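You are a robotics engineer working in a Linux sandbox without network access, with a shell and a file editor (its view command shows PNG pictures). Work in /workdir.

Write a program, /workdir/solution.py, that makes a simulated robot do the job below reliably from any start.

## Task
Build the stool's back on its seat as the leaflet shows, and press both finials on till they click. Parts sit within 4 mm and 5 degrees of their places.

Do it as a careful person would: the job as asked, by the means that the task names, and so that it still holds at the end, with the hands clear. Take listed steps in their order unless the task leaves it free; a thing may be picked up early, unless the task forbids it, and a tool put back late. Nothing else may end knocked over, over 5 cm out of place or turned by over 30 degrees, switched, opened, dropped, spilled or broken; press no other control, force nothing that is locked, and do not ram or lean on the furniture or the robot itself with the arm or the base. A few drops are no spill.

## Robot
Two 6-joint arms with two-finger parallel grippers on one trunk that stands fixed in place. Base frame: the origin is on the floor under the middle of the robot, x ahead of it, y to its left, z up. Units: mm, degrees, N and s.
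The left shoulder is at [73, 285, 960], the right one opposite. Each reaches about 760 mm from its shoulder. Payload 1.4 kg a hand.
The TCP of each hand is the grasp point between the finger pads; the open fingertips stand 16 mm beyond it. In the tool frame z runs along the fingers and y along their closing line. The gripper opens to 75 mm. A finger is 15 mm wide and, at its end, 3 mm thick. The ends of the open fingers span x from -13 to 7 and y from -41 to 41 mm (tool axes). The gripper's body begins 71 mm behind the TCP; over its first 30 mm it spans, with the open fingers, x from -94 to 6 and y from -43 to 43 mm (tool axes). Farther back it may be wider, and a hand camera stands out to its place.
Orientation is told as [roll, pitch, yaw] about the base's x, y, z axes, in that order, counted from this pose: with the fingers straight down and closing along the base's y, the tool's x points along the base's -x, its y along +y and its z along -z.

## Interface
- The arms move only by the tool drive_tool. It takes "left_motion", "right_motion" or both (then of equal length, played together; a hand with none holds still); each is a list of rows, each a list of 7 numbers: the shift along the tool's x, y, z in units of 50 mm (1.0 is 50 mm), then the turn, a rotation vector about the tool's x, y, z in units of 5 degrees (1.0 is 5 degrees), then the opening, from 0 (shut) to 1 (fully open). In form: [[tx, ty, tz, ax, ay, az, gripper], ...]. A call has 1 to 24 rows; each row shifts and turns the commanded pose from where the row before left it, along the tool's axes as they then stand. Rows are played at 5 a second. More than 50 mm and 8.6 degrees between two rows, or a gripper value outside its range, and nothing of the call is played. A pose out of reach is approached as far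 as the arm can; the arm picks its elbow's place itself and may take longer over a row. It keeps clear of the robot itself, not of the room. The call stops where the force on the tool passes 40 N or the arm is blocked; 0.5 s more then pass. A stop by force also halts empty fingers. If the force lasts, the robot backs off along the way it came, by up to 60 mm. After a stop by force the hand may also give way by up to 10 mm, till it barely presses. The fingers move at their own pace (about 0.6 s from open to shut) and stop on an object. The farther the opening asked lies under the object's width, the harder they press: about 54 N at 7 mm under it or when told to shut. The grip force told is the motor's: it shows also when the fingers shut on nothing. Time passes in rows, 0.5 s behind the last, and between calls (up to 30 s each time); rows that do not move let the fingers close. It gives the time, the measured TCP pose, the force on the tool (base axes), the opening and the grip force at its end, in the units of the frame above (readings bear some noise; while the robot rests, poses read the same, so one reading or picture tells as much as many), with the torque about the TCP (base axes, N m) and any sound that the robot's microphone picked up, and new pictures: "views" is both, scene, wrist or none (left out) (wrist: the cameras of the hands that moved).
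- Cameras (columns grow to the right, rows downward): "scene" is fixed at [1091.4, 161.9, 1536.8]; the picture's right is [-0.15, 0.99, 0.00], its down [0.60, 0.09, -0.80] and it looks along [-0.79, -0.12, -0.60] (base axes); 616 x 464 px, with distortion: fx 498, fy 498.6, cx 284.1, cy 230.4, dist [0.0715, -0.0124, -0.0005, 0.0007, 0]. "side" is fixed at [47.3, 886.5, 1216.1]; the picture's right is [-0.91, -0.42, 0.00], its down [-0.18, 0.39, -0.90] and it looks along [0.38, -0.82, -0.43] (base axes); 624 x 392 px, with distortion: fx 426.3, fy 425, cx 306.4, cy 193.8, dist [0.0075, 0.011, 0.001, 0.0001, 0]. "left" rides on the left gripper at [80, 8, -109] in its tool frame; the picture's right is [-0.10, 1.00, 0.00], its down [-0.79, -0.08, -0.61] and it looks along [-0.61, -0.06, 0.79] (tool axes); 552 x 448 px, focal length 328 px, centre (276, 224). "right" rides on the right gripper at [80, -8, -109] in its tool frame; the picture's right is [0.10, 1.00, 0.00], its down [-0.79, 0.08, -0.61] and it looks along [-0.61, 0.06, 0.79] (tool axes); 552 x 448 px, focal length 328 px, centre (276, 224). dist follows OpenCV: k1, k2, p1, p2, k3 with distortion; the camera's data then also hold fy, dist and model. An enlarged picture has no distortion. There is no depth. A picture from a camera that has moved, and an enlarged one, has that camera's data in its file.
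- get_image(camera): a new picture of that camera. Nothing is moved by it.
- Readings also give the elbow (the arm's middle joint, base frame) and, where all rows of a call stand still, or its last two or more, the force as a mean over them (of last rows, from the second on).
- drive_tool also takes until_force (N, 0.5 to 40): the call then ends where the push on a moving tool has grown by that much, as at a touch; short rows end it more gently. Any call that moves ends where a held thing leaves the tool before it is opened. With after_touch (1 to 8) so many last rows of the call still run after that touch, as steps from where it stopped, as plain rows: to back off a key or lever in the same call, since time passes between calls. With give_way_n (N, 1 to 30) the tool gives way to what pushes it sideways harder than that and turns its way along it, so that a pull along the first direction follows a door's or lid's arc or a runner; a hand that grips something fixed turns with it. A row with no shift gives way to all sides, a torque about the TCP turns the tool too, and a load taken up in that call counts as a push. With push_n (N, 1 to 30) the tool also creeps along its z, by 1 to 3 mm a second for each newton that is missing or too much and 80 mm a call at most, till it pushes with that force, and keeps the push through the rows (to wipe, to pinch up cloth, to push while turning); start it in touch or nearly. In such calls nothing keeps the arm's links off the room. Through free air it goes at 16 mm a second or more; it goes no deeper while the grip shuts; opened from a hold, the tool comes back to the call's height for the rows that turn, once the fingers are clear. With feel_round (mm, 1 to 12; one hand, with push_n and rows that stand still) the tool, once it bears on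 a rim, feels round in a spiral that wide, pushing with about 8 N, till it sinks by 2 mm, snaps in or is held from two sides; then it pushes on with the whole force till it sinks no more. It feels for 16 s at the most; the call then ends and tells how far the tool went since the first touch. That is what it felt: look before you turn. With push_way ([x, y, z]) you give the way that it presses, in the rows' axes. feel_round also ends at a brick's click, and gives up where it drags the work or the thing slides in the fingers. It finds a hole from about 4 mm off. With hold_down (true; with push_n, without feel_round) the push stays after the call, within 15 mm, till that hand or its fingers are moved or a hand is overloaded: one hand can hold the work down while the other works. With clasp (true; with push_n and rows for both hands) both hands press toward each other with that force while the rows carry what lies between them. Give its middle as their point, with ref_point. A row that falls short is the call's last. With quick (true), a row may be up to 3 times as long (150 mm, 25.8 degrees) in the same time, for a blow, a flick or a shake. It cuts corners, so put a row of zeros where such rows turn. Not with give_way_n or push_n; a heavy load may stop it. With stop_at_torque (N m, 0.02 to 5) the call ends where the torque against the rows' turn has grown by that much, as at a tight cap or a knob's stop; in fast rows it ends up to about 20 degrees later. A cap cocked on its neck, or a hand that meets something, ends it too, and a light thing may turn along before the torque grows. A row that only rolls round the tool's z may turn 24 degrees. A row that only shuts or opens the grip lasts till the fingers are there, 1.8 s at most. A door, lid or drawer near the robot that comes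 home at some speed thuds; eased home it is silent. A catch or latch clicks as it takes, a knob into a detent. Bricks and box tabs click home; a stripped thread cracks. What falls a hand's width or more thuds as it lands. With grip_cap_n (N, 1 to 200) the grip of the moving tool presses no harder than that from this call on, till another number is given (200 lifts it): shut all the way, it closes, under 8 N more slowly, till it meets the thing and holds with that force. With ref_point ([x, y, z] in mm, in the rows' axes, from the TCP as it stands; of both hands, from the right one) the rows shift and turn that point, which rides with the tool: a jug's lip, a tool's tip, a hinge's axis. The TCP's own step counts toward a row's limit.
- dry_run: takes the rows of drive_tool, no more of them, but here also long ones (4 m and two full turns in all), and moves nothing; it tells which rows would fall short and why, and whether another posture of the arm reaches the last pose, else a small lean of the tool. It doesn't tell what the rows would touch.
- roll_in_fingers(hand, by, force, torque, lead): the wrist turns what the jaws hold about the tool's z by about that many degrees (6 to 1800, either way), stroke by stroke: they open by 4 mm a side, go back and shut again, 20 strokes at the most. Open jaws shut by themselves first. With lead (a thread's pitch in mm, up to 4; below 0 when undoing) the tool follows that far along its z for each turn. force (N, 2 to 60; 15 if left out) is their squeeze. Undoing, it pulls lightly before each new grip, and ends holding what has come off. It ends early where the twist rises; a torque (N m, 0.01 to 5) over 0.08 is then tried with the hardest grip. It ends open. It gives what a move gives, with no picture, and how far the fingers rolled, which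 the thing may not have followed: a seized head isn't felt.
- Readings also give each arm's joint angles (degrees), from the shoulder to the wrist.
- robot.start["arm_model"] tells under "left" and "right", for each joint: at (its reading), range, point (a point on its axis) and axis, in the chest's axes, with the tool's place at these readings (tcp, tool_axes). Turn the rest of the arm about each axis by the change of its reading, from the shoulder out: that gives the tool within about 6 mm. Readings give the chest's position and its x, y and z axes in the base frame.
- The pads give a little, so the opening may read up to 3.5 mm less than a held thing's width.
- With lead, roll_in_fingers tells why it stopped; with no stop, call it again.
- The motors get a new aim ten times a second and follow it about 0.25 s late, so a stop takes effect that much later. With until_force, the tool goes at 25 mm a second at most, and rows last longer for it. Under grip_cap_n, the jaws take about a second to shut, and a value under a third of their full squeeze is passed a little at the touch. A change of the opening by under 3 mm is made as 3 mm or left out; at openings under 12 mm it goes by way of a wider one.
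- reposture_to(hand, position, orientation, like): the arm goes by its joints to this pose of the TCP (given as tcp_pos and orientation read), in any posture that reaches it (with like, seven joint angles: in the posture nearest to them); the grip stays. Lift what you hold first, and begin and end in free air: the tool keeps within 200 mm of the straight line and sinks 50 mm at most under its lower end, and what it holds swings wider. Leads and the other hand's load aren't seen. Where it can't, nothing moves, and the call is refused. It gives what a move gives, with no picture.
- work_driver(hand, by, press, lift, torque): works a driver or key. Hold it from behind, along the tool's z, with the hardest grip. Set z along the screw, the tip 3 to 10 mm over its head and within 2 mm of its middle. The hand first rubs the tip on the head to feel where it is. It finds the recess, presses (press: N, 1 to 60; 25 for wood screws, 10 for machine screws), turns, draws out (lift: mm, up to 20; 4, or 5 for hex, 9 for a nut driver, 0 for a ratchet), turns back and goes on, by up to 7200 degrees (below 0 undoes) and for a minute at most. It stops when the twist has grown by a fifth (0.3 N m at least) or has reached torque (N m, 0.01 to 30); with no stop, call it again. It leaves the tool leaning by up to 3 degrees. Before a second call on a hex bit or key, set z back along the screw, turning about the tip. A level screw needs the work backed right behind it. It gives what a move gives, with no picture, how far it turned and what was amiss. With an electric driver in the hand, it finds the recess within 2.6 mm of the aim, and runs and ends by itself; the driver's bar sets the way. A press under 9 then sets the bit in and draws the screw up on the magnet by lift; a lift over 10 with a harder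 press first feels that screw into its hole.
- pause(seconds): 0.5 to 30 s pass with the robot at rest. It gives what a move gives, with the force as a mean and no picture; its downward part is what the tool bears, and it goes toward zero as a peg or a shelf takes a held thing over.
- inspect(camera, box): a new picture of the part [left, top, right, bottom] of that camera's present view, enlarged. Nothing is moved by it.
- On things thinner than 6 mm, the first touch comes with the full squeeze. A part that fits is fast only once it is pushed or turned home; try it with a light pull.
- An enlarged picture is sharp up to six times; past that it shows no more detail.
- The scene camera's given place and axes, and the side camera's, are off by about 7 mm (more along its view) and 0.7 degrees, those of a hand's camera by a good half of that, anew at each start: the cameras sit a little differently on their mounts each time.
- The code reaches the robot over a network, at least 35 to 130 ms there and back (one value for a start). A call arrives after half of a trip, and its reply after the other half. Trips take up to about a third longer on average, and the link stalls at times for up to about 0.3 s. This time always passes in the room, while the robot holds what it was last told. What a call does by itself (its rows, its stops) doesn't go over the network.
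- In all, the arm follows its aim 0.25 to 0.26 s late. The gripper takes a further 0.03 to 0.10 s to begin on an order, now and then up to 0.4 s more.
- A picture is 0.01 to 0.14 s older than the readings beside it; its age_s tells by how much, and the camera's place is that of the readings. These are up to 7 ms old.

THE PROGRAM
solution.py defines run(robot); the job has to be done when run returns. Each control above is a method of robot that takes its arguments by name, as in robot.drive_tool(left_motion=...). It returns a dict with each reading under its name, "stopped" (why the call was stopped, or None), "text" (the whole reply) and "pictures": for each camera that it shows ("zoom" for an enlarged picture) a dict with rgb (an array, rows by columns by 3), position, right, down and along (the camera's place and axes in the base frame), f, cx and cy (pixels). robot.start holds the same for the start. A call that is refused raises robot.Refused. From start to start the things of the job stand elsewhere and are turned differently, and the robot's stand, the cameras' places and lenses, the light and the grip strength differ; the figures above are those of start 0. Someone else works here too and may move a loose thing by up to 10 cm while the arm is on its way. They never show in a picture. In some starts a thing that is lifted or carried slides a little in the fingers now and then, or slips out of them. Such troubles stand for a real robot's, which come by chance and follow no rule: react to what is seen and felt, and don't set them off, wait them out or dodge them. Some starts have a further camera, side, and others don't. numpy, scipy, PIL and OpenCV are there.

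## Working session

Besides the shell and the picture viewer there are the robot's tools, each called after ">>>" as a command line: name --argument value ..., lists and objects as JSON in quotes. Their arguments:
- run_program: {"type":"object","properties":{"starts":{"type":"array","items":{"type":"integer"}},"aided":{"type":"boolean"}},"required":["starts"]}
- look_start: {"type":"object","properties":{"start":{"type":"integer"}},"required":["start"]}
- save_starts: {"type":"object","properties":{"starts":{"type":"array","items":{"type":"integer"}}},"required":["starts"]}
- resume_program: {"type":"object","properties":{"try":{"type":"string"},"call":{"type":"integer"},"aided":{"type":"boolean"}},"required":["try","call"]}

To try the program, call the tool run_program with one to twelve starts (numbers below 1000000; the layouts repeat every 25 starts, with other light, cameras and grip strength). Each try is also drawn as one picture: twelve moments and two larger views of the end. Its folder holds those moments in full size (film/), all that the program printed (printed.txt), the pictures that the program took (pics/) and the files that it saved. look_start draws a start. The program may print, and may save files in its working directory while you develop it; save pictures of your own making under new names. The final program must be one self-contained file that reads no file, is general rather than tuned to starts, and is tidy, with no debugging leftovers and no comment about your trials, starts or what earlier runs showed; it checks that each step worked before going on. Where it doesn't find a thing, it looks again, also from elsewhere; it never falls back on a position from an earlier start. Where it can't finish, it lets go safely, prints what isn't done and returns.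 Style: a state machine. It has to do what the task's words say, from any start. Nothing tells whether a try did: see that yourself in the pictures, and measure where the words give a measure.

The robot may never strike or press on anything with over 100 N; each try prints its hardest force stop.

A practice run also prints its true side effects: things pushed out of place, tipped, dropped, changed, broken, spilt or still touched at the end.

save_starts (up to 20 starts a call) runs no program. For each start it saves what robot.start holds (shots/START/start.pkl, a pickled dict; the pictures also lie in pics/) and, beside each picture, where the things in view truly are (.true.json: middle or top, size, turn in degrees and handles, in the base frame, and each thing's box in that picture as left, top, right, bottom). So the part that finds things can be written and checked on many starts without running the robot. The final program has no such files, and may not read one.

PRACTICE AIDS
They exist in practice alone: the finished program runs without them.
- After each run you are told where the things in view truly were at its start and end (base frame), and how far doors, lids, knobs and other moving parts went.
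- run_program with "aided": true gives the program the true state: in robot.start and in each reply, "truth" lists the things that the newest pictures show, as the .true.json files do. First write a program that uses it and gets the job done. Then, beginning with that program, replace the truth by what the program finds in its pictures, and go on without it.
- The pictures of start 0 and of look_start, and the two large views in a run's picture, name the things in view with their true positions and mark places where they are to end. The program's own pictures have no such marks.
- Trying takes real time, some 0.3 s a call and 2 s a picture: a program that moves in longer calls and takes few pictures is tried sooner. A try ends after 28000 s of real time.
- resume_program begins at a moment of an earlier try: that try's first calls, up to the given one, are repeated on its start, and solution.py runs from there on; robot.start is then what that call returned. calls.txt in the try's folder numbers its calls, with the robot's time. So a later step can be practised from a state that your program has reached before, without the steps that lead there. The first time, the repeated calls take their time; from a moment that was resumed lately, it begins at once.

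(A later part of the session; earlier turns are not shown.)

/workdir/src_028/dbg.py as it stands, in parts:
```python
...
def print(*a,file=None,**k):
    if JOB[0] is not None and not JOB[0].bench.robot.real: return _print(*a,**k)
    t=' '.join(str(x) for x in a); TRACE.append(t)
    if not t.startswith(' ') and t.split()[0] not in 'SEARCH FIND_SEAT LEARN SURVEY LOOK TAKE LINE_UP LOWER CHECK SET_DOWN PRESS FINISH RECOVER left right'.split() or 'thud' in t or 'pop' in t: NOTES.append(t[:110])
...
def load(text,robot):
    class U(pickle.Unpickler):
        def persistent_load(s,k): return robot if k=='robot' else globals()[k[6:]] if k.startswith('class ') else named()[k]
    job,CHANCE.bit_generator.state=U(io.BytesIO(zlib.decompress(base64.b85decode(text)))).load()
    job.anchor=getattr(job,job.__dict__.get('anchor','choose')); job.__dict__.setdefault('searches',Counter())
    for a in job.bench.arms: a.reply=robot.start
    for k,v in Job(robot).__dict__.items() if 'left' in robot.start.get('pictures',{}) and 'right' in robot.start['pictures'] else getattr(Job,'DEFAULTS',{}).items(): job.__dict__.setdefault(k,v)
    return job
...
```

```bash
cd /workdir && cat src/d_bench.py src/e_plan.py
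```

```text
# ------------------------------------------------------------------------------------------- bench

ARC_MIDDLE = np.array([95.0, 0, 0])
PARKED = np.array([-12.0, -12, 100, 62, 90, 0])
FIXTURES = {
    "table": box([-600, -1200, TABLE - 100], [900, 1200, TABLE]),
    "seat": box([-146, -161, TABLE], [30, 161, 0], 25),
    "seat's round": box([-161, -161, TABLE], [161, 161, 0], 161),
    "leaflet": box([212, 110, TABLE], [500, 560, 240]),
}


class Bench:
    """The two arms, their cameras and what is known to stand round them."""

    def __init__(self, robot):
        self.robot = robot
        self.arms = self.left, self.right = Arm(robot, "left"), Arm(robot, "right")
        self.space = Space(self.arms)
        self.space.boxes["unseen"] = box([-600, -1200, TABLE - 100], [900, 1200, 165])

    def other(self, arm):
        return self.right if arm is self.left else self.left

    def nearest_first(self, point):
        return sorted(self.arms, key=lambda arm: norm(arm.foot - point))

    def picture(self, arm, around=None, ignore=()):
        """A new view; with around, enlarged to show those points."""
        if around is None:
            picture = self.robot.get_image(camera=arm.name)["pictures"][arm.name]
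        else:
            pixels = rays(arm.pose @ arm.lens(), around) * FOCAL + PICTURE / 2
            size = PICTURE * np.clip(((np.ptp(pixels, axis=0) + 50) / PICTURE).max(), 0.25, 1)
            low = np.clip((pixels.min(0) + pixels.max(0) - size) / 2, 0, PICTURE - size)
            picture = self.robot.inspect(camera=arm.name, box=[int(edge) for edge in (*low, *low + size)])["pictures"]["zoom"]
        return View(arm, picture, self.space, ignore)

    def park(self, arm):
        if abs(arm.joints - PARKED).max() > 5:
            arm.sweep(self.space.route(arm, PARKED))

    def travel(self, arm, pose):
        """Takes the hand to a pose; the other arm makes way first where it has to."""
        goal, other = arm.solve(pose), self.other(arm)
        if room(goal) < 1:
            raise Trouble(f"the {arm.name} arm cannot reach the place")
        balls = arm.balls(np.linspace(arm.joints, goal, 12)[4:])
        if (ball_distance(balls[..., :3], [other.balls(other.joints)], 100.0) - balls[..., 3]).min() < 45:
            self.park(other)
        try:
            waypoints = self.space.route(arm, goal)
        except Trouble:
            self.park(other)
            waypoints = self.space.route(arm, goal)
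        arm.sweep(waypoints)

    def go_look(self, arm, target, azimuth, elevation, distance, roll=0.0, above=16.0, see=None, ignore=()):
        """Brings the camera near the wanted place, where it is free and sees the points see; False if it cannot."""
        changes = CHANCE.normal(size=(400, 5)) * np.linspace(0, 1.8, 400)[:, None]
        wanted = np.array([azimuth, elevation, distance, roll, above])
        azimuth, elevation, distance, roll, above = (wanted + changes * [14, 7, 0.12 * distance, 12, 2.0]).T
        elevation = np.radians(np.minimum(elevation, 86))[:, None]
        eyes = target + distance[:, None] * (np.cos(elevation) * heading(azimuth) + np.sin(elevation) * UP)
        joints = arm.solve(eye_pose(eyes, target, roll, above) @ inverse(arm.lens()))
        good = np.flatnonzero(room(joints) > 7)
        good = good[self.space.clearance(arm, joints[good]) > 25][:150]
        costs = (changes[good] ** 2).sum(1)
        if see is not None and len(good):
            costs -= 60 * self.space.in_sight(eyes[good], see, [self.other(arm).screen()], ignore).mean(1)
        for goal in joints[good[np.argsort(costs)][:3]]:
            try:
                waypoints = self.space.route(arm, goal)
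            except Trouble:
                continue
            arm.sweep(waypoints)
            return True
        return False

    def look_down(self, target, turn=0.0, elevation=60, distance=330, **options):
        """A view of a point by the nearer arm that can take one, from that arm's side turned by turn; or None."""
        for arm, scale in product(self.nearest_first(target), (1, 1.35)):
            other = self.other(arm)
            if norm((place(other.pose) - target)[:2]) < 260:
                self.park(other)
            arm.opening = FULL_OPENING
            if self.go_look(arm, target, bearing(arm.foot - target) + arm.side * turn, elevation, scale * distance, **options):
                return self.picture(arm, ignore=options.get("ignore", ()))
        return None

    def find_seat(self):
        """Finds the arc of holes and makes it the frame of all places."""
        arm = self.left
        for target in [(70, 0, 0), (70, 140, 0), (70, -140, 0), (200, 0, 0), (-30, 0, 0)]:
            if not self.go_look(arm, np.array(target, float), 170, 53, 420):
                continue
            view = self.picture(arm)
            arc = find_arc(view)
            if arc is None:
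                continue
            for each in self.arms:
                each.expected[SHIFT] = at(inverse(arc), SHOULDERS[each.name] - FIRST_LOOK)
                each.expected[0] = -each.side * turn_of(arc)[2]
                each.spread[0], each.spread[SHIFT] = 5, 35
                each.error, each.doubt = each.expected.copy(), np.diag(each.spread ** 2)
            if register(view, least=6):
                self.space.boxes = dict(FIXTURES)
                self.space.boxes["unseen left"] = box([-200, 230, TABLE], [900, 1200, 120])
                self.space.boxes["unseen right"] = box([-200, -1200, TABLE], [900, -215, 175])
                return view
            for each in self.arms:
                each.error[SHIFT], each.error[0] = SHOULDERS[each.name] - FIRST_LOOK, 0
        raise Trouble("the seat's holes were not found")

    def learn_arm(self, arm):
        """Looks at the holes from several sides, to learn the arm's errors and the camera's place and tint."""
        home, views = bearing(arm.foot - ARC_MIDDLE), []
        for azimuth, elevation, distance, roll in [
                (0, 55, 380, 0), (-28, 45, 330, 25), (25, 40, 330, -25), (0, 55, 290, 35), (-8, 22, 260, 0),
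                (-35, 30, 270, -20), (15, 50, 300, 0), (-15, 35, 300, 10), (0, 45, 350, -15)]:
            if len(views) < 5 and self.go_look(arm, ARC_MIDDLE, home + arm.side * azimuth, elevation, distance, roll):
                view = self.picture(arm)
                views += [view] if register(view, least=5) else []
        if len(views) < 4:
            raise Trouble(f"the {arm.name} arm's errors could not be learnt")
        arm.white, close_views = table_white(views), []
        for azimuth in (0, 20, -20, 35):
            if self.go_look(arm, np.zeros(3), home + azimuth, 48, 250, above=6):
                close_views.append(self.picture(arm))
                shift = find_fingertips(close_views)
                if shift is not None:
                    arm.expected[LENS_SHIFT], arm.spread[LENS_SHIFT] = shift, [0.7, 0.4, 0.9]
                    calibrate(arm, 3)
                    register(close_views[-1])
                    arm.learnt = True
                    return views + close_views
        raise Trouble(f"the {arm.name} fingertips were not found")

    def survey(self, views):
        """Maps the rack and the seat's stops and adds to the views; returns the pegs in the rack as part and pose."""
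        for x, y, elevation in [(20, 350, 58), (-110, -340, 74), (40, -340, 60), (220, -300, 54)]:
            views += filter(None, [self.look_down(np.array([x, y, TABLE]), 0, elevation, 450, above=19)])
        blocks = find_red_blocks(views, *WORK_AREA)
        if not blocks or (blocks[0][1] - blocks[0][0]).min() < 90:
            raise Trouble("the rack was not found")
        middle, rack_views = np.r_[np.mean(blocks[0], 0), 40], []
        for turn in (-15, 35, -52):
            rack_views += filter(None, [self.look_down(middle, turn, 50, 400, above=17)])
        if len(rack_views) < 2:
            raise Trouble("the rack could not be looked at")
        views += rack_views
        for number, (low, high) in enumerate(find_red_blocks(views, *WORK_AREA)):
            self.space.boxes[f"block {number}"] = box([*low, TABLE], [*high, -12 if number else RACK_TOP])
        low, high, _ = self.space.boxes["block 0"]
        pegs = find_pegs(rack_views, low - 10, high + 10)
        feet = np.array([place(pose)[:2] for _, pose in pegs])
        if len(pegs) > 5:  # they tell the rack's place better than its outline does
            self.space.boxes["block 0"] = box([*feet.min(0) - RACK_RIM, TABLE], [*feet.max(0) + RACK_RIM, RACK_TOP])
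        return pegs


# ---------------------------------------------------------------------------------------- planning

SPARE = 26.0      # how much wider than a part the fingers open
LIFT = 45.0


class Goal:
    """A place in the finished back.

    Its part first meets the others at entry above it; the points marks must be in line by then. The mates
    are shapes that stand in place before it, each with the doubt about its pose.
    """

    def __init__(self, name, part, origin, entry, tolerance=1.2, marks=((0, 0, 0),), mates=(), hole=None):
        self.name, self.part, self.pose, self.hole = name, part, frame(origin), hole
        self.entry, self.tolerance, self.marks, self.mates = entry, tolerance, np.array(marks, float), mates

    def holds(self, pose):
        """Whether a part with this pose sits in this place."""
        misses = apply(pose, self.marks) - apply(self.pose, self.marks)
        return norm(misses[:, :2]).max() < 9 and -8 < misses[:, 2].mean() < 3.8 and lean(pose) < 4.5


POST_HOLES = {"left": 7, "right": 0}
PEG_GOALS = [Goal(f"spindle {hole}", SPINDLE, HOLES[hole] - 20 * UP, 20, hole=hole) for hole in range(6, 0, -1)]
PEG_GOALS += [Goal(f"{side} post", POST, HOLES[hole] - 20 * UP, 20, hole=hole) for side, hole in POST_HOLES.items()]
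ALL_PEGS = joined(PEG_GOALS)
RAIL_GOAL = Goal("rail", RAIL, 130 * UP, 44, 2.2, HOLES[[0, 7]], [(ALL_PEGS, [2, 2, 1.5, 0.25, 0.25, 0.4])])
FINIAL_GOALS = [Goal(f"{side} finial", FINIAL, HOLES[hole] + 162 * UP, 12,
                     mates=[(ALL_PEGS, [2, 2, 0.8, 0.25, 0.25, 0.4]),
                            (joined([Goal("pin", PIN, HOLES[hole] + 160 * UP, 0)]), [1.5, 1.5, 0.5, 0, 0, 0])])
                for side, hole in POST_HOLES.items()]
GOALS = [*PEG_GOALS, RAIL_GOAL, *FINIAL_GOALS]
BUILT_BACK = {goal.name: moved_balls(goal.pose, goal.part.balls) for goal in GOALS if goal.part is not FINIAL}


class Piece:
    """One of the parts on the bench, where it was last seen."""

    def __init__(self, name, part, pose):
        self.name, self.part, self.pose = name, part, pose
        self.fresh = False    # whether it has been seen closely since the last move
        self.guessed = False  # whether only a search has shown it so far

    @property
    def racked(self):
        return self.part in (SPINDLE, POST) and lean(self.pose) < 35 and norm(place(self.pose)) > 170


class Move:
    """One carry: an arm takes a piece with the hand at a pose and brings it to a stop or, with none, to the goal."""

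    def __init__(self, cost, piece, goal, arm, hand, grasp, stop):
        self.cost, self.piece, self.goal, self.arm, self.stop = cost, piece, goal, arm, stop
        self.hand, self.grasp, self.failures = hand, grasp, 0
        self.ties = {}  # for each arm, how its last view of the goal had to be corrected


class Planner:
    """Chooses arms and grasps, and stops at which a part is put down and taken anew."""

    STOP_COST = 14.0

    def __init__(self, space):
        self.space = space

    def rate(self, arm, piece, poses, grasps, rise=LIFT):
        """For each pose of the piece and each grasp, the cost (infinite where it cannot be done) and the hand's pose."""
        twins = [piece.part.twins(pose, (0, -12, 12) if len(poses) == 1 else (0,)) for pose in poses]
        hands = np.concatenate(twins)[:, None] @ grasps
        able = (abs(hands[..., 2, 1]) < 0.35) & (hands[..., 2, 2] < 0.1)
        joints = arm.solve(np.array([hands[able], frame(rise * UP) @ hands[able], hands[able] @ frame([0, 0, -BACK_OFF])]))
        rooms, gaps = room(joints).min(0), np.full(able.sum(), -99.0)
        gaps[rooms > 4] = self.space.clearance(arm, joints[:, rooms > 4], piece.part.width + SPARE,
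                                               ignore=[piece.name, "left", "right"], laden=False).min(0)
        strain = ((joints[0, :, 4] - 90) / 40) ** 2 + ((20 - rooms).clip(0) / 6) ** 2 + ((14 - gaps).clip(0) / 4) ** 2
        strain += norm(place(hands[able]) - arm.foot) / 200 + 40 * (gaps < 2)
        for pose in arm.shunned:
            alike = (hands[able][:, :3, :3] * pose[:3, :3]).sum((1, 2)) > 1 + 2 * np.cos(np.radians(22))
            strain += 10 * alike * (norm(place(hands[able]) - place(pose)) < 35)
        costs = np.full(able.shape, np.inf)
        costs[able] = np.where(gaps > -6, strain + (hands[able][:, 2, 1] / 0.2) ** 2, np.inf)
        ends = np.cumsum([len(each) for each in twins])
        best = np.array([first + costs[first:last].argmin(0) for first, last in zip(np.r_[0, ends], ends)])
        return costs[best, np.arange(len(grasps))], hands[best, np.arange(len(grasps))]

    def stops(self, piece, lying):
        """Free places to lay the piece down so, and their costs: the rail beside the seat, the others on it."""
        part = piece.part
        if part is RAIL:
            x, y, yaws = combinations([-20, 15, 50], np.sign(at(piece.pose, part.middle)[1]) * np.array([335, 375]), range(0, 360, 15))
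        elif part is FINIAL:
            x, y, yaws = combinations([-92, -55], [-100, -35, 35, 100], range(0, 360, 20))
        else:
            x, y, yaws = combinations([-40], [-55, 0, 55], range(0, 360, 20))
        poses = frame(np.c_[x, y, 0 * x + TABLE * (part is RAIL)]) @ spun(yaws) @ lying
        if part is FINIAL:
            poses = np.vstack([poses, frame(np.c_[x, y, 0 * x][yaws == 0])])
        gaps = self.space.gap(moved_balls(poses, part.balls), [piece.name])
        costs = ((45 - gaps).clip(0) / 15) ** 2
        if part is FINIAL:  # standing, it is best well clear of the back; lying, it may roll and is best clear of the edge
            costs += np.where(lean(poses) < 35, (place(poses)[:, 0] + 100) / 25, (norm(place(poses)) - 70) / 15)
        return poses[gaps > 18], costs[gaps > 18]

    def best_move(self, piece, goal, with_stops):
        """The first move of the cheapest way to the goal; its cost is infinite where there is none."""
        part, arms, tables = piece.part, self.space.arms, []
        later = Planner(self.space.supposing(self.space.things | BUILT_BACK)) if part is FINIAL else self
        stops, stop_costs = later.stops(piece, part.lying) if with_stops else (np.zeros((0, 4, 4)), np.zeros(0))
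        for arm in arms:
            first, hands = self.rate(arm, piece, [piece.pose], part.grasps)
            last = later.rate(arm, piece, [goal.pose], part.grasps, goal.entry + 25)[0] + part.last_grasp_costs
            worth_trying = np.union1d(*(np.argsort(costs[0] + part.grasp_costs)[:30] for costs in (first, last)))
            if part.turned:
                worth_trying = np.union1d(worth_trying, np.flatnonzero(part.grasp_costs < 2.5))
            between = np.full((len(stops), len(part.grasps)), np.inf)
            if len(stops):
                between[:, worth_trying] = later.rate(arm, piece, stops, part.grasps[worth_trying])[0]
            taking = np.vstack([first, between]) + part.grasp_costs
            if part is FINIAL:  # it goes on its pin only after standing upright, which leaves no doubt about its axis
                taking[np.ix_(lean(np.array([piece.pose, *stops])) > 35, np.isfinite(part.last_grasp_costs))] = np.inf
            tables.append((taking, np.vstack([between, last]), hands[0]))
        to_go = np.r_[np.full(len(stops), np.inf), 0]
        for _ in range(3):
            onward = [(taking[1:] + (putting + to_go[:, None]).min(0)).min(1) for taking, putting, _ in tables]
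            to_go[:-1] = np.min(onward, 0) + stop_costs + self.STOP_COST
        totals = np.array([taking[0] + putting + to_go[:, None] for taking, putting, _ in tables])
        which, stop, grasp = np.unravel_index(totals.argmin(), totals.shape)
        return Move(totals.min(), piece, goal, arms[which], tables[which][2][grasp], part.grasps[grasp], [*stops, None][stop])

    def plan(self, pieces, goals):
        """The best next move for any of these pieces and goals, or None."""
        for with_stops, limit in ((False, 24), (True, np.inf)):
            move = min((self.best_move(piece, goal, with_stops) for piece in pieces for goal in goals), key=lambda move: move.cost)
            if move.cost < limit:
                return move
        return None

    def ease(self, piece):
        return min((self.rate(arm, piece, [piece.pose], piece.part.grasps)[0] + piece.part.grasp_costs).min()
                   for arm in self.space.arms)

    def gets_shut_in(self, piece):
        """Whether the piece is easier to take now than with the rack empty and the back built."""
        return self.ease(piece) + 1.5 < Planner(self.space.supposing(BUILT_BACK)).ease(piece)
```

```bash
cd /workdir && cat src/b_see.py; cat src/dbg.py
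```

```text
# ---------------------------------------------------------------------------------------- pictures

HOLE_ANGLES = (np.arange(8) - 3.5) * 19.571
HOLES = 132.0 * heading(HOLE_ANGLES)
HOLE_RADII = np.array([9.0] + [6.3] * 6 + [9.0])
BORES, CHAMFER = np.array([8.3] + [6.3] * 6 + [8.3]), 0.9
HOLE_SHADOWS = HOLES - 0.6 * UP   # the dark disc of a hole lies a little under its rim
FOCAL, PICTURE = 328.5, np.array([552, 448])
HUES = {"pale": (32, 62, 80, 88), "glossy": (32, 62, 95, 110),  # hues at which a tint's likeness rises and fades
        "brown": (22, 31, 52, 64), "red": (-20, -10, 25, 32)}


def eye_pose(eye, target, roll, above):
    """A hand camera's pose that shows the target in the part of the picture that the fingers leave free."""
    along = unit(target - eye)
    right = unit(np.cross(UP, along))
    axes = np.stack([right, np.cross(along, right), along], -1)
    return frame(eye, axes=axes) @ spun(roll) @ frame(turn=np.multiply.outer(above, [-1, 0, 0]))


def rays(camera, points):
    """Where points lie in a camera's view, as tangents."""
    local = (points - place(camera)[..., None, :]) @ camera[..., :3, :3]
    return local[..., :2] / np.maximum(local[..., 2:], 1.0)


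def hue_and_strength(rgb):
    logs = np.log(rgb + 4)
    a, b = logs[..., 0] - logs[..., 1], logs[..., 1] - logs[..., 2]
    return np.degrees(np.arctan2(b, a)), np.hypot(a, b)


class View:
    """A picture of a hand camera, with the readings at which it was taken."""

    def __init__(self, arm, picture, space, ignore=()):
        self.arm, self.play, self.space, self.ignore = arm, arm.play, space, ignore
        self.screens = [each.screen() for each in space.arms]
        self.joints = arm.joints_at(picture_pose(picture) @ inverse(arm.mount))
        if np.isnan(self.joints).any():
            self.joints = arm.joints
        self.rgb = np.asarray(picture["rgb"])
        self.focal, self.centre = picture["f"], np.array([picture["cx"], picture["cy"]]) - 0.5
        self.jitter, self.correction = np.zeros(len(ERROR_SPREAD)), np.eye(4)

    @property
    def camera(self):
        tool = self.arm.pose_at(self.joints, self.play, self.arm.error + self.jitter)
        return self.correction @ tool @ self.arm.lens()

    def pixels(self, points):
        return rays(self.camera, points) * self.focal + self.centre

    def frames(self, points):
        pixels = self.pixels(points)
        return ((pixels > 2) & (pixels < np.subtract(self.rgb.shape[1::-1], 3))).all(-1)

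    def shows(self, points):
        return self.frames(points) & self.space.in_sight(place(self.camera), points, self.screens, self.ignore)

    def sample(self, image, pixels):
        count = pixels.size // 2
        grid = np.zeros((count // 512 + 1, 512, 2), np.float32)
        grid.reshape(-1, 2)[:count] = pixels.reshape(-1, 2)
        values = cv2.remap(image, grid, None, cv2.INTER_LINEAR, borderMode=cv2.BORDER_CONSTANT)
        return values.reshape((-1,) + image.shape[2:])[:count].reshape(pixels.shape[:-1] + image.shape[2:])

    @lru_cache(maxsize=4)
    def layer(self, tint):
        """The picture's colours, and as a fourth channel how well they fit wood or paint of this tint."""
        rgb = cv2.GaussianBlur(self.rgb.astype(np.float32), (0, 0), 0.7) / self.arm.white.astype(np.float32)
        hues, strength = hue_and_strength(rgb)
        hues = np.where(self.rgb[..., 0] > 248, np.minimum(hues, 72), hues)
        if tint == "glossy":  # the camera washes out what is bright
            strength *= np.interp(rgb[..., 0], [130, 200], [1, 2.5])
        likeness = np.interp(hues, HUES[tint], [0, 1, 1, 0]) * np.interp(strength, [0.17, 0.28], [0, 1])
        likeness *= np.interp(rgb[..., 0] - rgb[..., 2], [8, 18], [0, 1])
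        if tint == "glossy":
            likeness = np.maximum(likeness, np.interp(rgb[..., 1], [185, 205], [0, 1]))
        return np.dstack([rgb, likeness]).astype(np.float32)

    def plan(self, image, low, high, height, step):
        """A level plane as the picture shows it, and the points of that plane."""
        x, y = np.meshgrid(np.arange(low[0], high[0], step), np.arange(low[1], high[1], step), indexing="ij")
        points = np.stack([x, y, np.full(x.shape, height)], -1)
        return self.sample(image, self.pixels(points)), points

    def dark_discs(self, low, high, step=0.5):
        """Points of the seat's plane at which a round hole shows."""
        red = self.rgb[..., 0].astype(np.float32)
        red = cv2.GaussianBlur(red, (0, 0), 0.5 * max(1, self.focal / FOCAL))
        plan, points = self.plan(red + 1, low, high, HOLE_SHADOWS[0, 2], step)
        found = []
        for radius in np.unique(HOLE_RADII):
            half = int((radius + 3.5) / step)
            distance = np.hypot(*np.mgrid[-half:half + 1, -half:half + 1]) * step
            disc = np.clip((distance - radius) / 1.5 + 0.5, 0, 1).astype(np.float32)
            match = cv2.matchTemplate(plan, disc, cv2.TM_CCOEFF_NORMED)
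            for i, j in np.argwhere((match > 0.8) & (match == cv2.dilate(match, np.ones((9, 9)))))[:200]:
                patch, peak = plan[i:i + 2 * half + 1, j:j + 2 * half + 1], match[i - 1:i + 2, j - 1:j + 2]
                rim = patch[disc == 1]
                if peak.size < 9 or patch.min() < 0.5 or patch[disc == 0].mean() > 0.62 * rim.mean() or rim.mean() < 25:
                    continue
                slope = np.array([peak[2, 1] - peak[0, 1], peak[1, 2] - peak[1, 0], 0]) / 2
                bend = 2 * peak[1, 1] - np.array([peak[2, 1] + peak[0, 1], peak[1, 2] + peak[1, 0], 0]) + 1e-6
                found.append((peak[1, 1], points[i + half, j + half] + step * slope / bend))
        discs = []
        for _, point in sorted(found, key=lambda pair: -pair[0]):
            discs += [point] if all(norm(point - other) > 10 for other in discs) else []
        return np.array(discs).reshape(-1, 3)


class Cutout:
    """A square of a view round a point, across the line of sight, in which shapes are matched.

    The shapes are up to half steps wide to each side, and are shifted by up to reach steps.
    """

    def __init__(self, view, middle, half, reach, step):
        self.middle, self.half, self.step = middle, half, step
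        self.axes, self.distance = eye_pose(place(view.camera), middle, 0, 0)[:3, :3], norm(middle - place(view.camera))
        grid = np.stack(np.meshgrid(*[np.arange(-half - reach, half + reach + 1)] * 2), -1)
        self.points = middle + step * grid @ self.axes[:, :2].T
        self.shifts = self.points[half:-half, half:-half] - middle
        self.red, _, _, self.likeness = cv2.split(view.sample(view.layer("glossy"), view.pixels(self.points)))

    def shape(self, *offsets):
        """The filled outline of points that lie at these offsets from the middle."""
        rim = np.vstack(offsets) @ self.axes
        rim = rim[:, :2] / (1 + rim[:, 2:] / self.distance) / self.step + self.half
        blank = np.zeros((2 * self.half + 1,) * 2, np.uint8)
        return cv2.fillConvexPoly(blank, cv2.convexHull((16 * rim).astype(np.int32)), 255, cv2.LINE_AA, 4) / np.float32(255)


def under(mask, image):
    """The sum of the image under the mask, for each shift of the mask."""
    return cv2.matchTemplate(image.astype(np.float32), mask.astype(np.float32), cv2.TM_CCORR)


# ------------------------------------------------------------------------------------- calibration

class Sighting:
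    """The holes that one view showed; it outlives the picture."""

    def __init__(self, view):
        self.joints, self.play = view.joints, view.play
        self.holes, self.seen = np.arange(8), np.zeros((8, 2))
        self.noise = 0.25 / view.focal + 0.12 / norm(HOLES - place(view.camera))

    def linear(self, arm):
        """The holes' predicted rays, their slopes by the arm's errors, and their own scatter."""
        errors = arm.error + np.vstack([np.zeros(len(arm.error)), 0.01 * np.eye(len(arm.error))])
        cameras = arm.pose_at(self.joints, self.play, errors) @ arm.lens(errors)
        predicted = rays(cameras, HOLE_SHADOWS[self.holes]).reshape(len(errors), -1)
        slopes = (predicted[1:] - predicted[0]).T / 0.01
        scatter = slopes * VIEW_SPREAD ** 2 @ slopes.T + np.diag(np.repeat(self.noise[self.holes], 2) ** 2)
        return predicted[0], slopes, scatter


def match_holes(predicted, covariance, seen):
    """Pairs holes with seen discs so that as many as possible agree with one another."""
    best = 0, {}
    for seed in [(hole, disc) for hole in range(len(predicted) // 2) for disc in range(len(seen))]:
        mean, spread, pairs, worth = predicted, covariance, {}, 0
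        while len(pairs) < len(predicted) // 2:
            blocks = np.array([spread[k:k + 2, k:k + 2] for k in range(0, len(mean), 2)]) + 1e-12 * np.eye(2)
            misses = seen - mean.reshape(-1, 1, 2)
            costs = np.einsum("hdi,hij,hdj->hd", misses, np.linalg.inv(blocks), misses)
            costs[list(pairs)], costs[:, list(pairs.values())] = np.inf, np.inf
            doubt = costs + np.linalg.slogdet(blocks)[1][:, None]
            hole, disc = np.unravel_index(np.where(costs < 16, doubt, np.inf).argmin(), costs.shape) if pairs else seed
            if not costs[hole, disc] < 16:
                break
            gain = spread[:, 2 * hole:2 * hole + 2] @ np.linalg.inv(blocks[hole])
            mean, spread = mean + gain @ misses[hole, disc], spread - gain @ spread[2 * hole:2 * hole + 2]
            pairs[hole], worth = disc, worth + 17 - costs[hole, disc]
        best = max(best, (worth, pairs), key=lambda pair: pair[0])
    return best[1]


def calibrate(arm, rounds=2):
    """Fits the arm's errors to all of its sightings."""
    for _ in range(rounds):
        knowledge, pull = np.diag(arm.spread ** -2.0), (arm.expected - arm.error) / arm.spread ** 2
        for sighting in arm.sightings:
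            predicted, slopes, scatter = sighting.linear(arm)
            weighted = np.linalg.solve(scatter, slopes).T
            knowledge, pull = knowledge + weighted @ slopes, pull + weighted @ (sighting.seen.ravel() - predicted)
        arm.doubt = np.linalg.inv(knowledge)
        arm.error = arm.error + arm.doubt @ pull


def register(view, holes=range(8), least=2):
    """Ties a view to the open holes that it shows, and returns their numbers."""
    arm, sighting = view.arm, Sighting(view)
    reach = 25 if len(arm.sightings) > 2 else 90
    seen = rays(view.camera, view.dark_discs(HOLES.min(0) - reach, HOLES.max(0) + reach))
    sighting.holes = np.array(holes, int)
    if min(len(seen), len(sighting.holes)) < least:
        return []
    predicted, slopes, scatter = sighting.linear(arm)
    rough = 3 if arm.sightings else 30
    pairs = match_holes(predicted, 2 * slopes @ arm.doubt @ slopes.T + rough * scatter, seen)
    if len(pairs) < least:
        return []
    sighting.holes, sighting.seen = sighting.holes[list(pairs)], seen[list(pairs.values())]
    arm.sightings.append(sighting)
    calibrate(arm, 1 if len(arm.sightings) > 5 else 3)
    predicted, slopes, scatter = sighting.linear(arm)
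    view.jitter = VIEW_SPREAD ** 2 * (slopes.T @ np.linalg.solve(scatter, sighting.seen.ravel() - predicted))
    return list(sighting.holes)


def tie_to_hole(view, hole):
    """Corrects a view by one hole, whose far side a peg may hide, if it shows that hole."""
    cut, bore = Cutout(view, HOLES[hole], 44, 28, 0.25), BORES[hole]
    shown = view.frames(cut.points)
    if shown.mean() < 0.33:
        return
    black, wood = np.percentile(cut.red[shown], [0.7, 30])
    dark = np.clip((0.35 * wood + 0.65 * black - cut.red) / (0.3 * (wood - black) + 1) + 0.5, 0, 1) * shown
    disc = cut.shape(ring(0, bore + CHAMFER)) * cut.shape(ring(-CHAMFER, bore))
    near_side = disc * (1 - cut.shape(ring(2, bore + CHAMFER), ring(30, bore + CHAMFER)))
    match = under(disc / disc.sum(), dark) - under(near_side / near_side.sum(), shown - dark) / 2 - 0.002 * norm(cut.shifts) ** 2
    if match.max() > 0.25 and black < 0.5 * wood:
        view.correction = frame(-cut.shifts[match > match.max() - 0.02].mean(0)) @ view.correction


def find_arc(view):
    """The shift and turn of the arc of holes in a view whose frame is still a guess, or None."""
    discs = view.dark_discs((-260, -380), (420, 380), step=1.0)
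    best = 0, None
    for yaw in range(-40, 41, 4):
        pattern = apply(spun(yaw), HOLES)
        for shift in (discs[:, None] - pattern).reshape(-1, 3):
            misses = norm((pattern + shift)[:, None] - discs).min(1)
            best = max(best, (np.exp(-(misses / 20) ** 2).sum() - abs(yaw) / 60, frame(shift) @ spun(yaw)),
                       key=lambda pair: pair[0])
    return best[1] if best[0] > 5.5 else None


def find_fingertips(views):
    """The camera's shift on the tool, from views of the open fingertips in front of the seat; or None."""
    arm = views[0].arm
    warmth = np.max([view.rgb / arm.white @ [1, 0, -1] for view in views], 0).astype(np.float32)
    warmth = cv2.GaussianBlur(warmth, (0, 0), 0.6)
    tips = FINGERTIP + np.outer([-1, 1], [0, arm.width / 2 + 1.5, 0])
    sights = []
    for left, top in (rays(arm.mount, tips) * FOCAL + views[0].centre - [28, 32]).astype(int):
        patch = cv2.resize(warmth[top:top + 64, left:left + 56], None, fx=4, fy=4, interpolation=cv2.INTER_CUBIC)
        dark = patch < (np.median(patch[:40]) + np.percentile(patch[150:], 12)) / 2
        count, labels = cv2.connectedComponents(dark.astype(np.uint8))
        finger = dark & (labels == np.bincount(labels[-1][dark[-1]], minlength=count).argmax())
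        row = finger.any(1).argmax()
        if not 0 < row < 215 or not 11 < finger[row + 40].sum() / 4 < 21:
            return None
        pixel = [left + (np.nonzero(finger[row + 4:row + 16])[1].mean() + 0.5) / 4 - 0.5, top + row / 4 - 0.5]
        sights.append(arm.mount[:3, :3] @ np.r_[(pixel - views[0].centre) / FOCAL, 1])
    sights = np.array(sights)
    depths, misfit = np.linalg.lstsq(np.c_[-sights[0], sights[1]], tips[1] - tips[0], rcond=None)[:2]
    return (tips - sights * depths[:, None]).mean(0) - place(arm.mount) if misfit[0] < 6 else None


def table_white(views):
    """The colour of the grey table top beside the seat, scaled to a mean of one."""
    band = np.vstack([ring(TABLE, radius, range(-100, 101, 3)) for radius in (195, 215, 235)])
    colours = np.vstack([view.sample(view.rgb, view.pixels(band)) for view in views]).astype(float)
    colours = colours[(colours.min(1) > 50) & (colours.max(1) < 250) & (hue_and_strength(colours)[1] < 0.38)]
    return np.median(colours / colours.mean(1, keepdims=True), 0) if len(colours) > 20 else np.ones(3)


# ===== development only
import pickle, traceback, time, io, base64, zlib, sys
np.set_printoptions(precision=1, suppress=True, linewidth=200)
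_print=print; TRACE=[]; NOTES=[]
def print(*a,file=None,**k):
    if JOB[0] is not None and not JOB[0].bench.robot.real: return _print(*a,**k)
    t=' '.join(str(x) for x in a); TRACE.append(t)
    if not t.startswith(' ') and t.split()[0] not in 'SEARCH FIND_SEAT LEARN SURVEY LOOK TAKE LINE_UP LOWER CHECK SET_DOWN PRESS FINISH RECOVER left right'.split() or 'thud' in t or 'pop' in t: NOTES.append(t[:110])
class Logged:
    def __init__(s, robot):
        s.r = robot; s.start = robot.start; s.Refused = robot.Refused; s.log = []; s.clock = 0
        s.log.append(dict(name='start', kw={}, reply=s.strip(robot.start)))
    def strip(s, r):
        e = {k: v for k, v in r.items() if k != 'pictures'}
        e['pictures'] = {c: {k: v for k, v in p.items() if k != 'rgb'} for c, p in r.get('pictures', {}).items()}
        return e
    def __getattr__(s, name):
        if name.startswith('__'): raise AttributeError(name)
        def call(**kw):
            try: r = getattr(s.r, name)(**kw)
            except s.Refused as e:
                s.log.append(dict(name=name, kw=kw, refused=str(e))); print('REFUSED', name, e); raise
            s.log.append(dict(name=name, kw=kw, reply=s.strip(r)))
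            if r.get('stopped'): print('STOPPED', s.n, r['stopped'])
            for k in r:
                if 'out of reach' in k: print(' '*('by 0.0 mm' in str(r[k]))+'SHORT', s.n, k[:5], r[k])
            for l in r.get('text','').split('\n'):
                if 'leant' in l: print('LEANT', s.n, l)
            for k in r:
                if 'sound' in k or 'hear' in k: print('  SOUND', s.n, k, r[k])
            if 'clock' in r: s.clock = r['clock']
            return r
        return call
    @property
    def n(s): return len(s.log) - 1 + OFFSET
    @property
    def real(s): return type(s.r).__name__ != 'Replay'
    def save(s):
        if s.real: pickle.dump(s.log, open('log.pkl', 'wb')); open('trace.txt','w').write('\n'.join(TRACE)+'\n')
OFFSET = 0; RESUME = None; KEEP = False; FITS = []; STOP_AT = None; JOB = [None]
def show(a):
    print(a.name,len(a.sightings),'zero',a.error[ZERO],'foot',a.foot,'lens',a.error[9:15],'sag',a.error[SAG],'white',a.white*100, *['%d:%.1f'%(len(s.holes),np.sqrt(((s.seen.ravel()-s.linear(a)[0])**2).mean())*FOCAL) for s in a.sightings[:12]])
def ori(p): return 'lean %.1f@%d yaw %.1f'%(lean(p),bearing(p[:3,2]),bearing(p[:3,0]))
_fit=fit
def fit(part,views,pose,spread,about=None,rounds=20):
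    r=_fit(part,views,pose,spread,about,rounds)
    if rounds>=20:
        print('   fit',part.name,'#%d'%views[0].arm.robot.n,''.join(v.arm.name[0] for v in views),place(r[0]),'moved',at(r[0],part.middle)-at(pose,part.middle),ori(r[0]),'q %.2f'%r[1])
    if KEEP and (rounds>=20 or KEEP>1): FITS.append((part,views,pose,r,views[0].arm.robot.n,[v.camera for v in views],[v.shows(apply(r[0],part.outline(place(inverse(r[0])@v.camera))[0])) for v in views]))
    return r
_approach=Arm.approach
def approach(s,pose,back,tolerance,points=((0,0,0),),slack=0.):
    n=s.robot.n; _approach(s,pose,back,tolerance,points,slack); P=np.array(points,float)
    print('   approach',s.name,s.robot.n-n,'miss',*(apply(s.pose_at(s.joints),P)-apply(pose,P)),'bias',s.bias)
Arm.approach=approach
_lean_on=Arm.lean_on
def lean_on(s,rest,force):
    _lean_on(s,rest,force); print('   lean',force,'tcp',place(s.pose_at(s.joints))-place(s.pose_at(rest)),'turn',turn_of(s.pose_at(s.joints)@inverse(s.pose_at(rest))),'F',s.force,'w',s.width)
Arm.lean_on=lean_on
_sink=Arm.sink
def sink(s,pose,force,**o):
    _sink(s,pose,force,**o); print('   sink: tcp off',place(s.pose_at(s.joints))-place(pose),'turn',turn_of(s.pose_at(s.joints)@inverse(pose)),'F',s.force,'w',s.width)
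Arm.sink=sink
_let_go=Job.let_go
def let_go(s):
    a=s.move.arm; print('   release: off',at(s.held_pose,s.piece.part.middle)-at(s.target,s.piece.part.middle),ori(s.held_pose),'F',a.force,'w',a.width); _let_go(s)
Job.let_go=let_go
Arm.force=property(lambda s:np.array(s.reply.get(s.name+'_mean force',s.reply[s.name+'_force'])))
Arm.weight=0; Arm.ahead=np.zeros((0,6)); Arm.shunned=[]; Arm.touching=False; Piece.guessed=False; Arm.heard=''; Arm.learnt=True; Move.failures=0; Move.ties={}
def named(): return {**{p.name:p for p in (SPINDLE,POST,RAIL,FINIAL)},**{'g '+g.name:g for g in GOALS}}
def dump(job):
    ids={id(v):k for k,v in named().items()}; ids[id(job.bench.robot)]='robot'
    anchor=job.anchor; job.anchor=anchor.__name__
    class P(pickle.Pickler):
        def persistent_id(s,o):
            if isinstance(o,type) and globals().get(o.__name__) is o and o.__module__==Job.__module__: return 'class '+o.__name__
            return ids.get(id(o))
    f=io.BytesIO(); keep=[(a,a.reply) for a in job.bench.arms]
    for a,_ in keep: a.reply={k:v for k,v in a.reply.items() if k!='pictures'}
    P(f,2).dump((job,CHANCE.bit_generator.state))
    for a,r in keep: a.reply=r
    job.anchor=anchor
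    return base64.b85encode(zlib.compress(f.getvalue()))
def load(text,robot):
    class U(pickle.Unpickler):
        def persistent_load(s,k): return robot if k=='robot' else globals()[k[6:]] if k.startswith('class ') else named()[k]
    job,CHANCE.bit_generator.state=U(io.BytesIO(zlib.decompress(base64.b85decode(text)))).load()
    job.anchor=getattr(job,job.__dict__.get('anchor','choose')); job.__dict__.setdefault('searches',Counter())
    for a in job.bench.arms: a.reply=robot.start
    for k,v in Job(robot).__dict__.items() if 'left' in robot.start.get('pictures',{}) and 'right' in robot.start['pictures'] else getattr(Job,'DEFAULTS',{}).items(): job.__dict__.setdefault(k,v)
    return job
def true_things(robot):
    for e in robot.log[::-1]:
        if 'truth' in e.get('reply',{}): return e['reply']['truth']
    return []
def traced(name):
    f=getattr(Job,name)
    def state(s):
        rb=s.bench.robot; m=s.move; extra=''
        if name=='take':
            G=inverse(m.piece.pose)@m.hand
            extra='%s %s at %s cost %.0f tilt %d head %d -> %s'%(m.arm.name,m.piece.name,at(m.piece.pose,m.piece.part.middle),m.cost,(180-lean(m.hand))*(1 if m.hand[2,0]<0 else -1),bearing(m.hand[:3,1])-90,m.goal.name if m.stop is None else (at(m.stop,m.piece.part.middle),round(lean(m.stop))))
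        if name!='choose': print('%s #%d t=%.0f'%(name.upper(),rb.n,rb.clock),extra)
        if rb.real and name not in('find_seat','learn','survey'):
            STATES[rb.n,name]=dump(s); pickle.dump(STATES,open('states.pkl','wb')); rb.save()
        if STOP_AT and STOP_AT(s,name): return None
        r=f(s)
        if name=='learn': [show(a) for a in s.bench.arms]
        if name=='survey':
            print('  boxes',[(k,*b[0][:2].round().tolist(),*b[1][:2].round().tolist()) for k,b in s.space.boxes.items() if 'block' in k])
            print('  ',*['%s %s'%(p.part.name[:3],at(p.pose,p.part.middle)[:2])+(' %d'%bearing(p.pose[:3,2 if p.part.turned else 0]) if p.part in(RAIL,FINIAL) else '') for p in s.loose],'early',[p.name for p in s.early])
        return r
    state.__name__=name; setattr(Job,name,state)
STATES={}
for _n in 'find_seat learn survey choose look search take set_down line_up lower press check recover give_up finish'.split():
    if hasattr(Job,_n): traced(_n)
def run(robot):
    robot=Logged(robot)
    try:
        job=JOB[0]=load(RESUME[1],robot) if RESUME else Job(robot)
        job.run(getattr(job,RESUME[0] if RESUME else 'find_seat'))
        print('END #%d t=%.0f placed %d'%(robot.n,robot.clock,len(job.placed)))
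    except Exception: traceback.print_exc(file=sys.stdout)
    finally: robot.save(); _print(' | '.join(NOTES)[-900:])
_tie=tie_to_hole
def tie_to_hole(view,hole):
    c=view.correction; px=view.pixels(HOLES[[hole]])[0]; _tie(view,hole); print('   tie',view.arm.name[0],'px',px.round(),'by',place(view.correction)-place(c),'total',place(view.correction))
```

```bash
cd /workdir && grep -h "boxes" runs/033_*/trace.txt runs/029_*/trace.txt | cut -c1-220; ls runs | tail -5; cat tools/kin.py | head -80
```

```text
  boxes [('block 0', -49.0, -414.0, 141.0, -224.0), ('block 1', -89.0, -175.0, -32.0, -169.0)]
  boxes [('block 0', -43.0, -421.0, 149.0, -229.0), ('block 1', -107.0, -193.0, -32.0, -169.0)]
  boxes [('block 0', -45.0, -418.0, 145.0, -227.0), ('block 1', -98.0, -196.0, -32.0, -169.0), ('block 2', -77.0, 167.0, -32.0, 191.0)]
  boxes [('block 0', -45.0, -418.0, 145.0, -226.0)]
  boxes [('block 0', -48.0, -416.0, 143.0, -226.0), ('block 1', -89.0, -175.0, -41.0, -169.0)]
  boxes [('block 0', -44.0, -420.0, 148.0, -229.0), ('block 1', -107.0, -196.0, -32.0, -166.0)]
  boxes [('block 0', -46.0, -418.0, 146.0, -226.0), ('block 1', 277.0, 155.0, 349.0, 245.0), ('block 2', -95.0, -178.0, -32.0, -169.0), ('block 3', 319.0, 218.0, 349.0, 236.0)]
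  boxes [('block 0', -43.0, -417.0, 147.0, -227.0), ('block 1', -95.0, -178.0, -32.0, -166.0)]
  boxes [('block 0', -45.0, -421.0, 147.0, -229.0), ('block 1', -110.0, -190.0, -32.0, -166.0)]
  boxes [('block 0', -44.0, -419.0, 148.0, -227.0), ('block 1', -77.0, -178.0, -32.0, -169.0)]
  boxes [('block 0', -44.0, -420.0, 147.0, -230.0)]
  boxes [('block 0', -46.0, -417.0, 144.0, -226.0), ('block 1', -107.0, -190.0, -32.0, -163.0)]
  boxes [('block 0', -46.0, -418.0, 146.0, -227.0), ('block 1', -89.0, -175.0, -41.0, -169.0)]
  boxes [('block 0', -43.0, -420.0, 147.0, -228.0), ('block 1', -86.0, -175.0, -32.0, -169.0)]
  boxes [('block 0', -43.0, -419.0, 148.0, -229.0), ('block 1', -107.0, -196.0, -29.0, -169.0)]
  boxes [('block 0', -41.0, -422.0, 151.0, -230.0), ('block 1', -80.0, -175.0, -32.0, -169.0)]
  boxes [('block 0', -45.0, -418.0, 146.0, -227.0), ('block 1', -107.0, -193.0, -29.0, -166.0)]
  boxes [('block 0', -44.0, -419.0, 148.0, -229.0), ('block 1', -92.0, -178.0, -53.0, -169.0)]
  boxes [('block 0', -46.0, -419.0, 145.0, -228.0), ('block 1', -92.0, -178.0, -41.0, -169.0)]
  boxes [('block 0', -48.0, -418.0, 144.0, -228.0), ('block 1', -92.0, -178.0, -32.0, -169.0)]
  boxes [('block 0', -46.0, -419.0, 144.0, -230.0)]
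  boxes [('block 0', -48.0, -418.0, 143.0, -228.0), ('block 1', -113.0, -193.0, -32.0, -169.0)]
  boxes [('block 0', -46.0, -419.0, 145.0, -228.0), ('block 1', -89.0, -178.0, -32.0, -169.0)]
  boxes [('block 0', -45.0, -418.0, 145.0, -228.0), ('block 1', -107.0, -196.0, -32.0, -169.0), ('block 2', -59.0, 164.0, -32.0, 173.0)]
033_start219
033_start220
033_start221
033_start222
033_start223
"""kin.py [layouts]: runs the job's planning and routing on a kinematic stand-in with perfect perception"""
import sys,pickle,io,contextlib,time; sys.path.insert(0,'/workdir/tools')
from rp import *; from lay import layout
import glob
def simulate(s,flip=(0,0),moved=None,verbose=False,only=None):
    g=build(*sorted(glob.glob('/workdir/src/[a-y]_*.py'))); globals().update({k:v for k,v in g.items() if k!='run'})
    start=pickle.load(open(f'/workdir/shots/{s}/start.pkl','rb'))
    class Fake:
        class Refused(Exception): pass
        def __init__(r): r.start=start; r.P={n:read_pose(start,n) for n in('left','right')}; r.w={'left':75,'right':75}; r.t=0
        def reply(r):
            d={'stopped':None,'text':'','heard':'snap'}
            for n in r.P:
                d[n+'_tcp_pos']=place(r.P[n]); d[n+'_orientation']=Rotation.from_matrix(r.P[n][:3,:3]*[-1,1,-1]).as_euler('xyz',degrees=True); d[n+'_width']=r.w[n]; d[n+'_joint angles']=[0]*7
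            return d
        def drive_tool(r,left_motion=None,right_motion=None,**o):
            n='left' if left_motion else 'right'
            for w in left_motion or right_motion:
                assert norm(np.array(w[:3]))<=1 and norm(np.array(w[3:6]))<=1.72,w
                r.P[n]=r.P[n]@frame(np.array(w[:3])*50,np.array(w[3:6])*5); r.t+=.2
            r.w[n]=w[6]*75 or job.piece.part.width; r.t+=.6
            return r.reply()
        def pause(r,seconds): r.t+=seconds; return r.reply()
    R=Fake(); job=Job(R); T=layout(s); o=np.array([t['centre'] for t in T if 'seat' in t['name']][0])+[-7.5,0,14]
    for a in job.bench.arms: a.error[:]=0; a.error[SHIFT]=SHOULDERS[a.name]-o
    Arm.drag=lambda s,w:0*w; Arm.bend=lambda s,j,f:np.zeros(6)
    class V:
        def __init__(v,arm): v.arm=arm; v.screens=[]; v.correction=np.eye(4); v.jitter=0
    Bench.picture=lambda b,arm,around=None,ignore=():V(arm)
    g['fit']=lambda part,views,pose,*a,**k:(pose,1.); g['settle']=lambda part,views,pose,*a,**k:(pose,1.); g['register']=g['tie_to_hole']=g['tie_to_mates']=g['tie_in_height']=lambda *a,**k:[]
    job.space.boxes=dict(FIXTURES); job.space.boxes['block 0']=box([-43,-416,TABLE],[148,-224,-3]); job.space.boxes['block 1']=box([-104,-193,TABLE],[-30,-166,-12])
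    k=0
    for x,y in [(122.5,-390),(122.5,-250),(-17.5,-250),(122.5,-320),(52.5,-390),(-17.5,-320),(52.5,-250),(52.5,-320)]: job.add(POST if x>100 and y!=-320 else SPINDLE,frame([x,y,RACK_FLOOR])).fresh=True
    for t in T:
        c=np.array(t['centre'])-o
        if 'rail' in t['name']:
            P=spun(t['yaw']+90); job.add(RAIL,frame([c[0],c[1],TABLE])@P@RAIL.lying)
        elif 'finial' in t['name']:
            if moved is not None: c[:2]=moved[k]
            job.add(FINIAL,frame([c[0],c[1],TABLE])@spun(t['yaw']+180*flip[k])@frame([3.4,0,0])@FINIAL.lying); k+=1
    for a in job.bench.arms: a.sweep(np.array([PARKED]))
    job.anchor=job.choose; job.early=[p for p in job.loose if p.part is FINIAL and job.planner.gets_shut_in(p)]
    if only:
        for goal in GOALS:
            if goal.part.name not in only and not (goal.part is FINIAL) : job.book([p for p in job.loose if p.part is goal.part][0],goal)
        job.early=[]
    log=[]; take=Job.take
    def traced(j):
        m=j.move; log.append('%s%s%.0f%s'%(m.arm.name[0],m.piece.part.name[0].upper(),m.cost,'' if m.stop is None else '*'))
        if verbose: print(m.arm.name,m.piece.name,at(m.piece.pose,m.piece.part.middle).round(),'cost %.0f tilt %d head %d'%(m.cost,(180-lean(m.hand))*(1 if m.hand[2,0]<0 else -1),bearing(m.hand[:3,1])-90),m.goal.name if m.stop is None else (at(m.stop,m.piece.part.middle).round(),round(lean(m.stop))))
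        return take(j)
    Job.search=lambda j:print('SEARCH')
    Job.take=traced; out=io.StringIO(); t0=time.time()
    with contextlib.redirect_stdout(sys.stdout if verbose else out): job.run(job.choose)
    print(s,flip,'placed',len(job.placed),' '.join(log),'t %.0f cpu %.0f'%(R.t,time.time()-t0),dict(Counter(out.getvalue().strip().split('\n'))) if out.getvalue() else '',flush=True)
    return job,g
if __name__=='__main__':
    for s in [int(a) for a in sys.argv[1:] if a.isdigit()] or range(25): simulate(s,(s%2,s//2%2) if 'flip' not in sys.argv else (1-s%2,1-s//2%2),verbose='v' in sys.argv,only=['finial'] if 'fin' in sys.argv else ['rail'] if 'rail' in sys.argv else None)
```

```bash
cd /workdir && ls shots | head -30; python - <<'E'
import json,glob
f=sorted(glob.glob('shots/0/pics/*scene*.true.json'))[0]
d=json.load(open(f))
for t in (d if isinstance(d,list) else d.get('things',d)): print(t)
E
```

```text
0
1
10
11
12
13
14
15
16
17
18
19
2
20
21
22
23
24
3
4
5
6
7
8
9
{'name': 'back post', 'centre': [475.0, -340.0, 842.0], 'size': [26.0, 26.0, 194.0], 'yaw': -90.0, 'tilt': 0, 'foot_top_z': [745.0, 939.0], 'box': [58, 269, 87, 319]}
{'name': 'spindle', 'centre': [405.0, -200.0, 827.0], 'size': [17.0, 17.0, 164.0], 'yaw': -90.0, 'tilt': 0, 'foot_top_z': [745.0, 909.0], 'box': [151, 263, 168, 319]}
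{'name': 'spindle', 'centre': [335.0, -270.0, 827.0], 'size': [17.0, 17.0, 164.0], 'yaw': -90.0, 'tilt': 0, 'foot_top_z': [745.0, 909.0], 'box': [130, 238, 148, 291]}
{'name': 'spindle', 'centre': [405.0, -270.0, 827.0], 'size': [17.0, 17.0, 164.0], 'yaw': -90.0, 'tilt': 0, 'foot_top_z': [745.0, 909.0], 'box': [115, 260, 136, 316]}
{'name': 'spindle', 'centre': [405.0, -340.0, 827.0], 'size': [17.0, 17.0, 164.0], 'yaw': -90.0, 'tilt': 0, 'foot_top_z': [745.0, 909.0], 'box': [82, 257, 104, 312]}
{'name': 'spindle', 'centre': [475.0, -270.0, 827.0], 'size': [17.0, 17.0, 164.0], 'yaw': -90.0, 'tilt': 0, 'foot_top_z': [745.0, 909.0], 'box': [100, 284, 118, 322]}
{'name': 'spindle', 'centre': [335.0, -200.0, 827.0], 'size': [17.0, 17.0, 164.0], 'yaw': -90.0, 'tilt': 0, 'foot_top_z': [745.0, 909.0], 'box': [163, 241, 178, 295]}
{'name': 'back post', 'centre': [475.0, -200.0, 842.0], 'size': [26.0, 26.0, 194.0], 'yaw': -90.0, 'tilt': 0, 'foot_top_z': [745.0, 939.0], 'box': [133, 275, 155, 325]}
{'name': 'back rail', 'centre': [357.0, 369.0, 756.0], 'size': [284.0, 117.0, 32.0], 'yaw': 154.0, 'tilt': 0, 'foot_top_z': [740.0, 772.0], 'box': [405, 291, 487, 355]}
{'name': 'ball finial', 'centre': [417.0, -463.0, 754.0], 'size': [30.0, 30.0, 37.0], 'yaw': -75.0, 'tilt': 79, 'foot_top_z': [736.0, 773.0], 'box': [32, 304, 53, 315]}
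{'name': 'ball finial', 'centre': [231.0, -309.0, 754.0], 'size': [30.0, 30.0, 37.0], 'yaw': 82.0, 'tilt': 79, 'foot_top_z': [736.0, 773.0], 'box': [140, 255, 154, 268]}
{'name': 'stool seat', 'centre': [358.0, 50.0, 754.0], 'size': [320.0, 305.0, 28.0], 'yaw': -90.0, 'tilt': 0, 'foot_top_z': [740.0, 768.0], 'box': [210, 259, 362, 346]}
```

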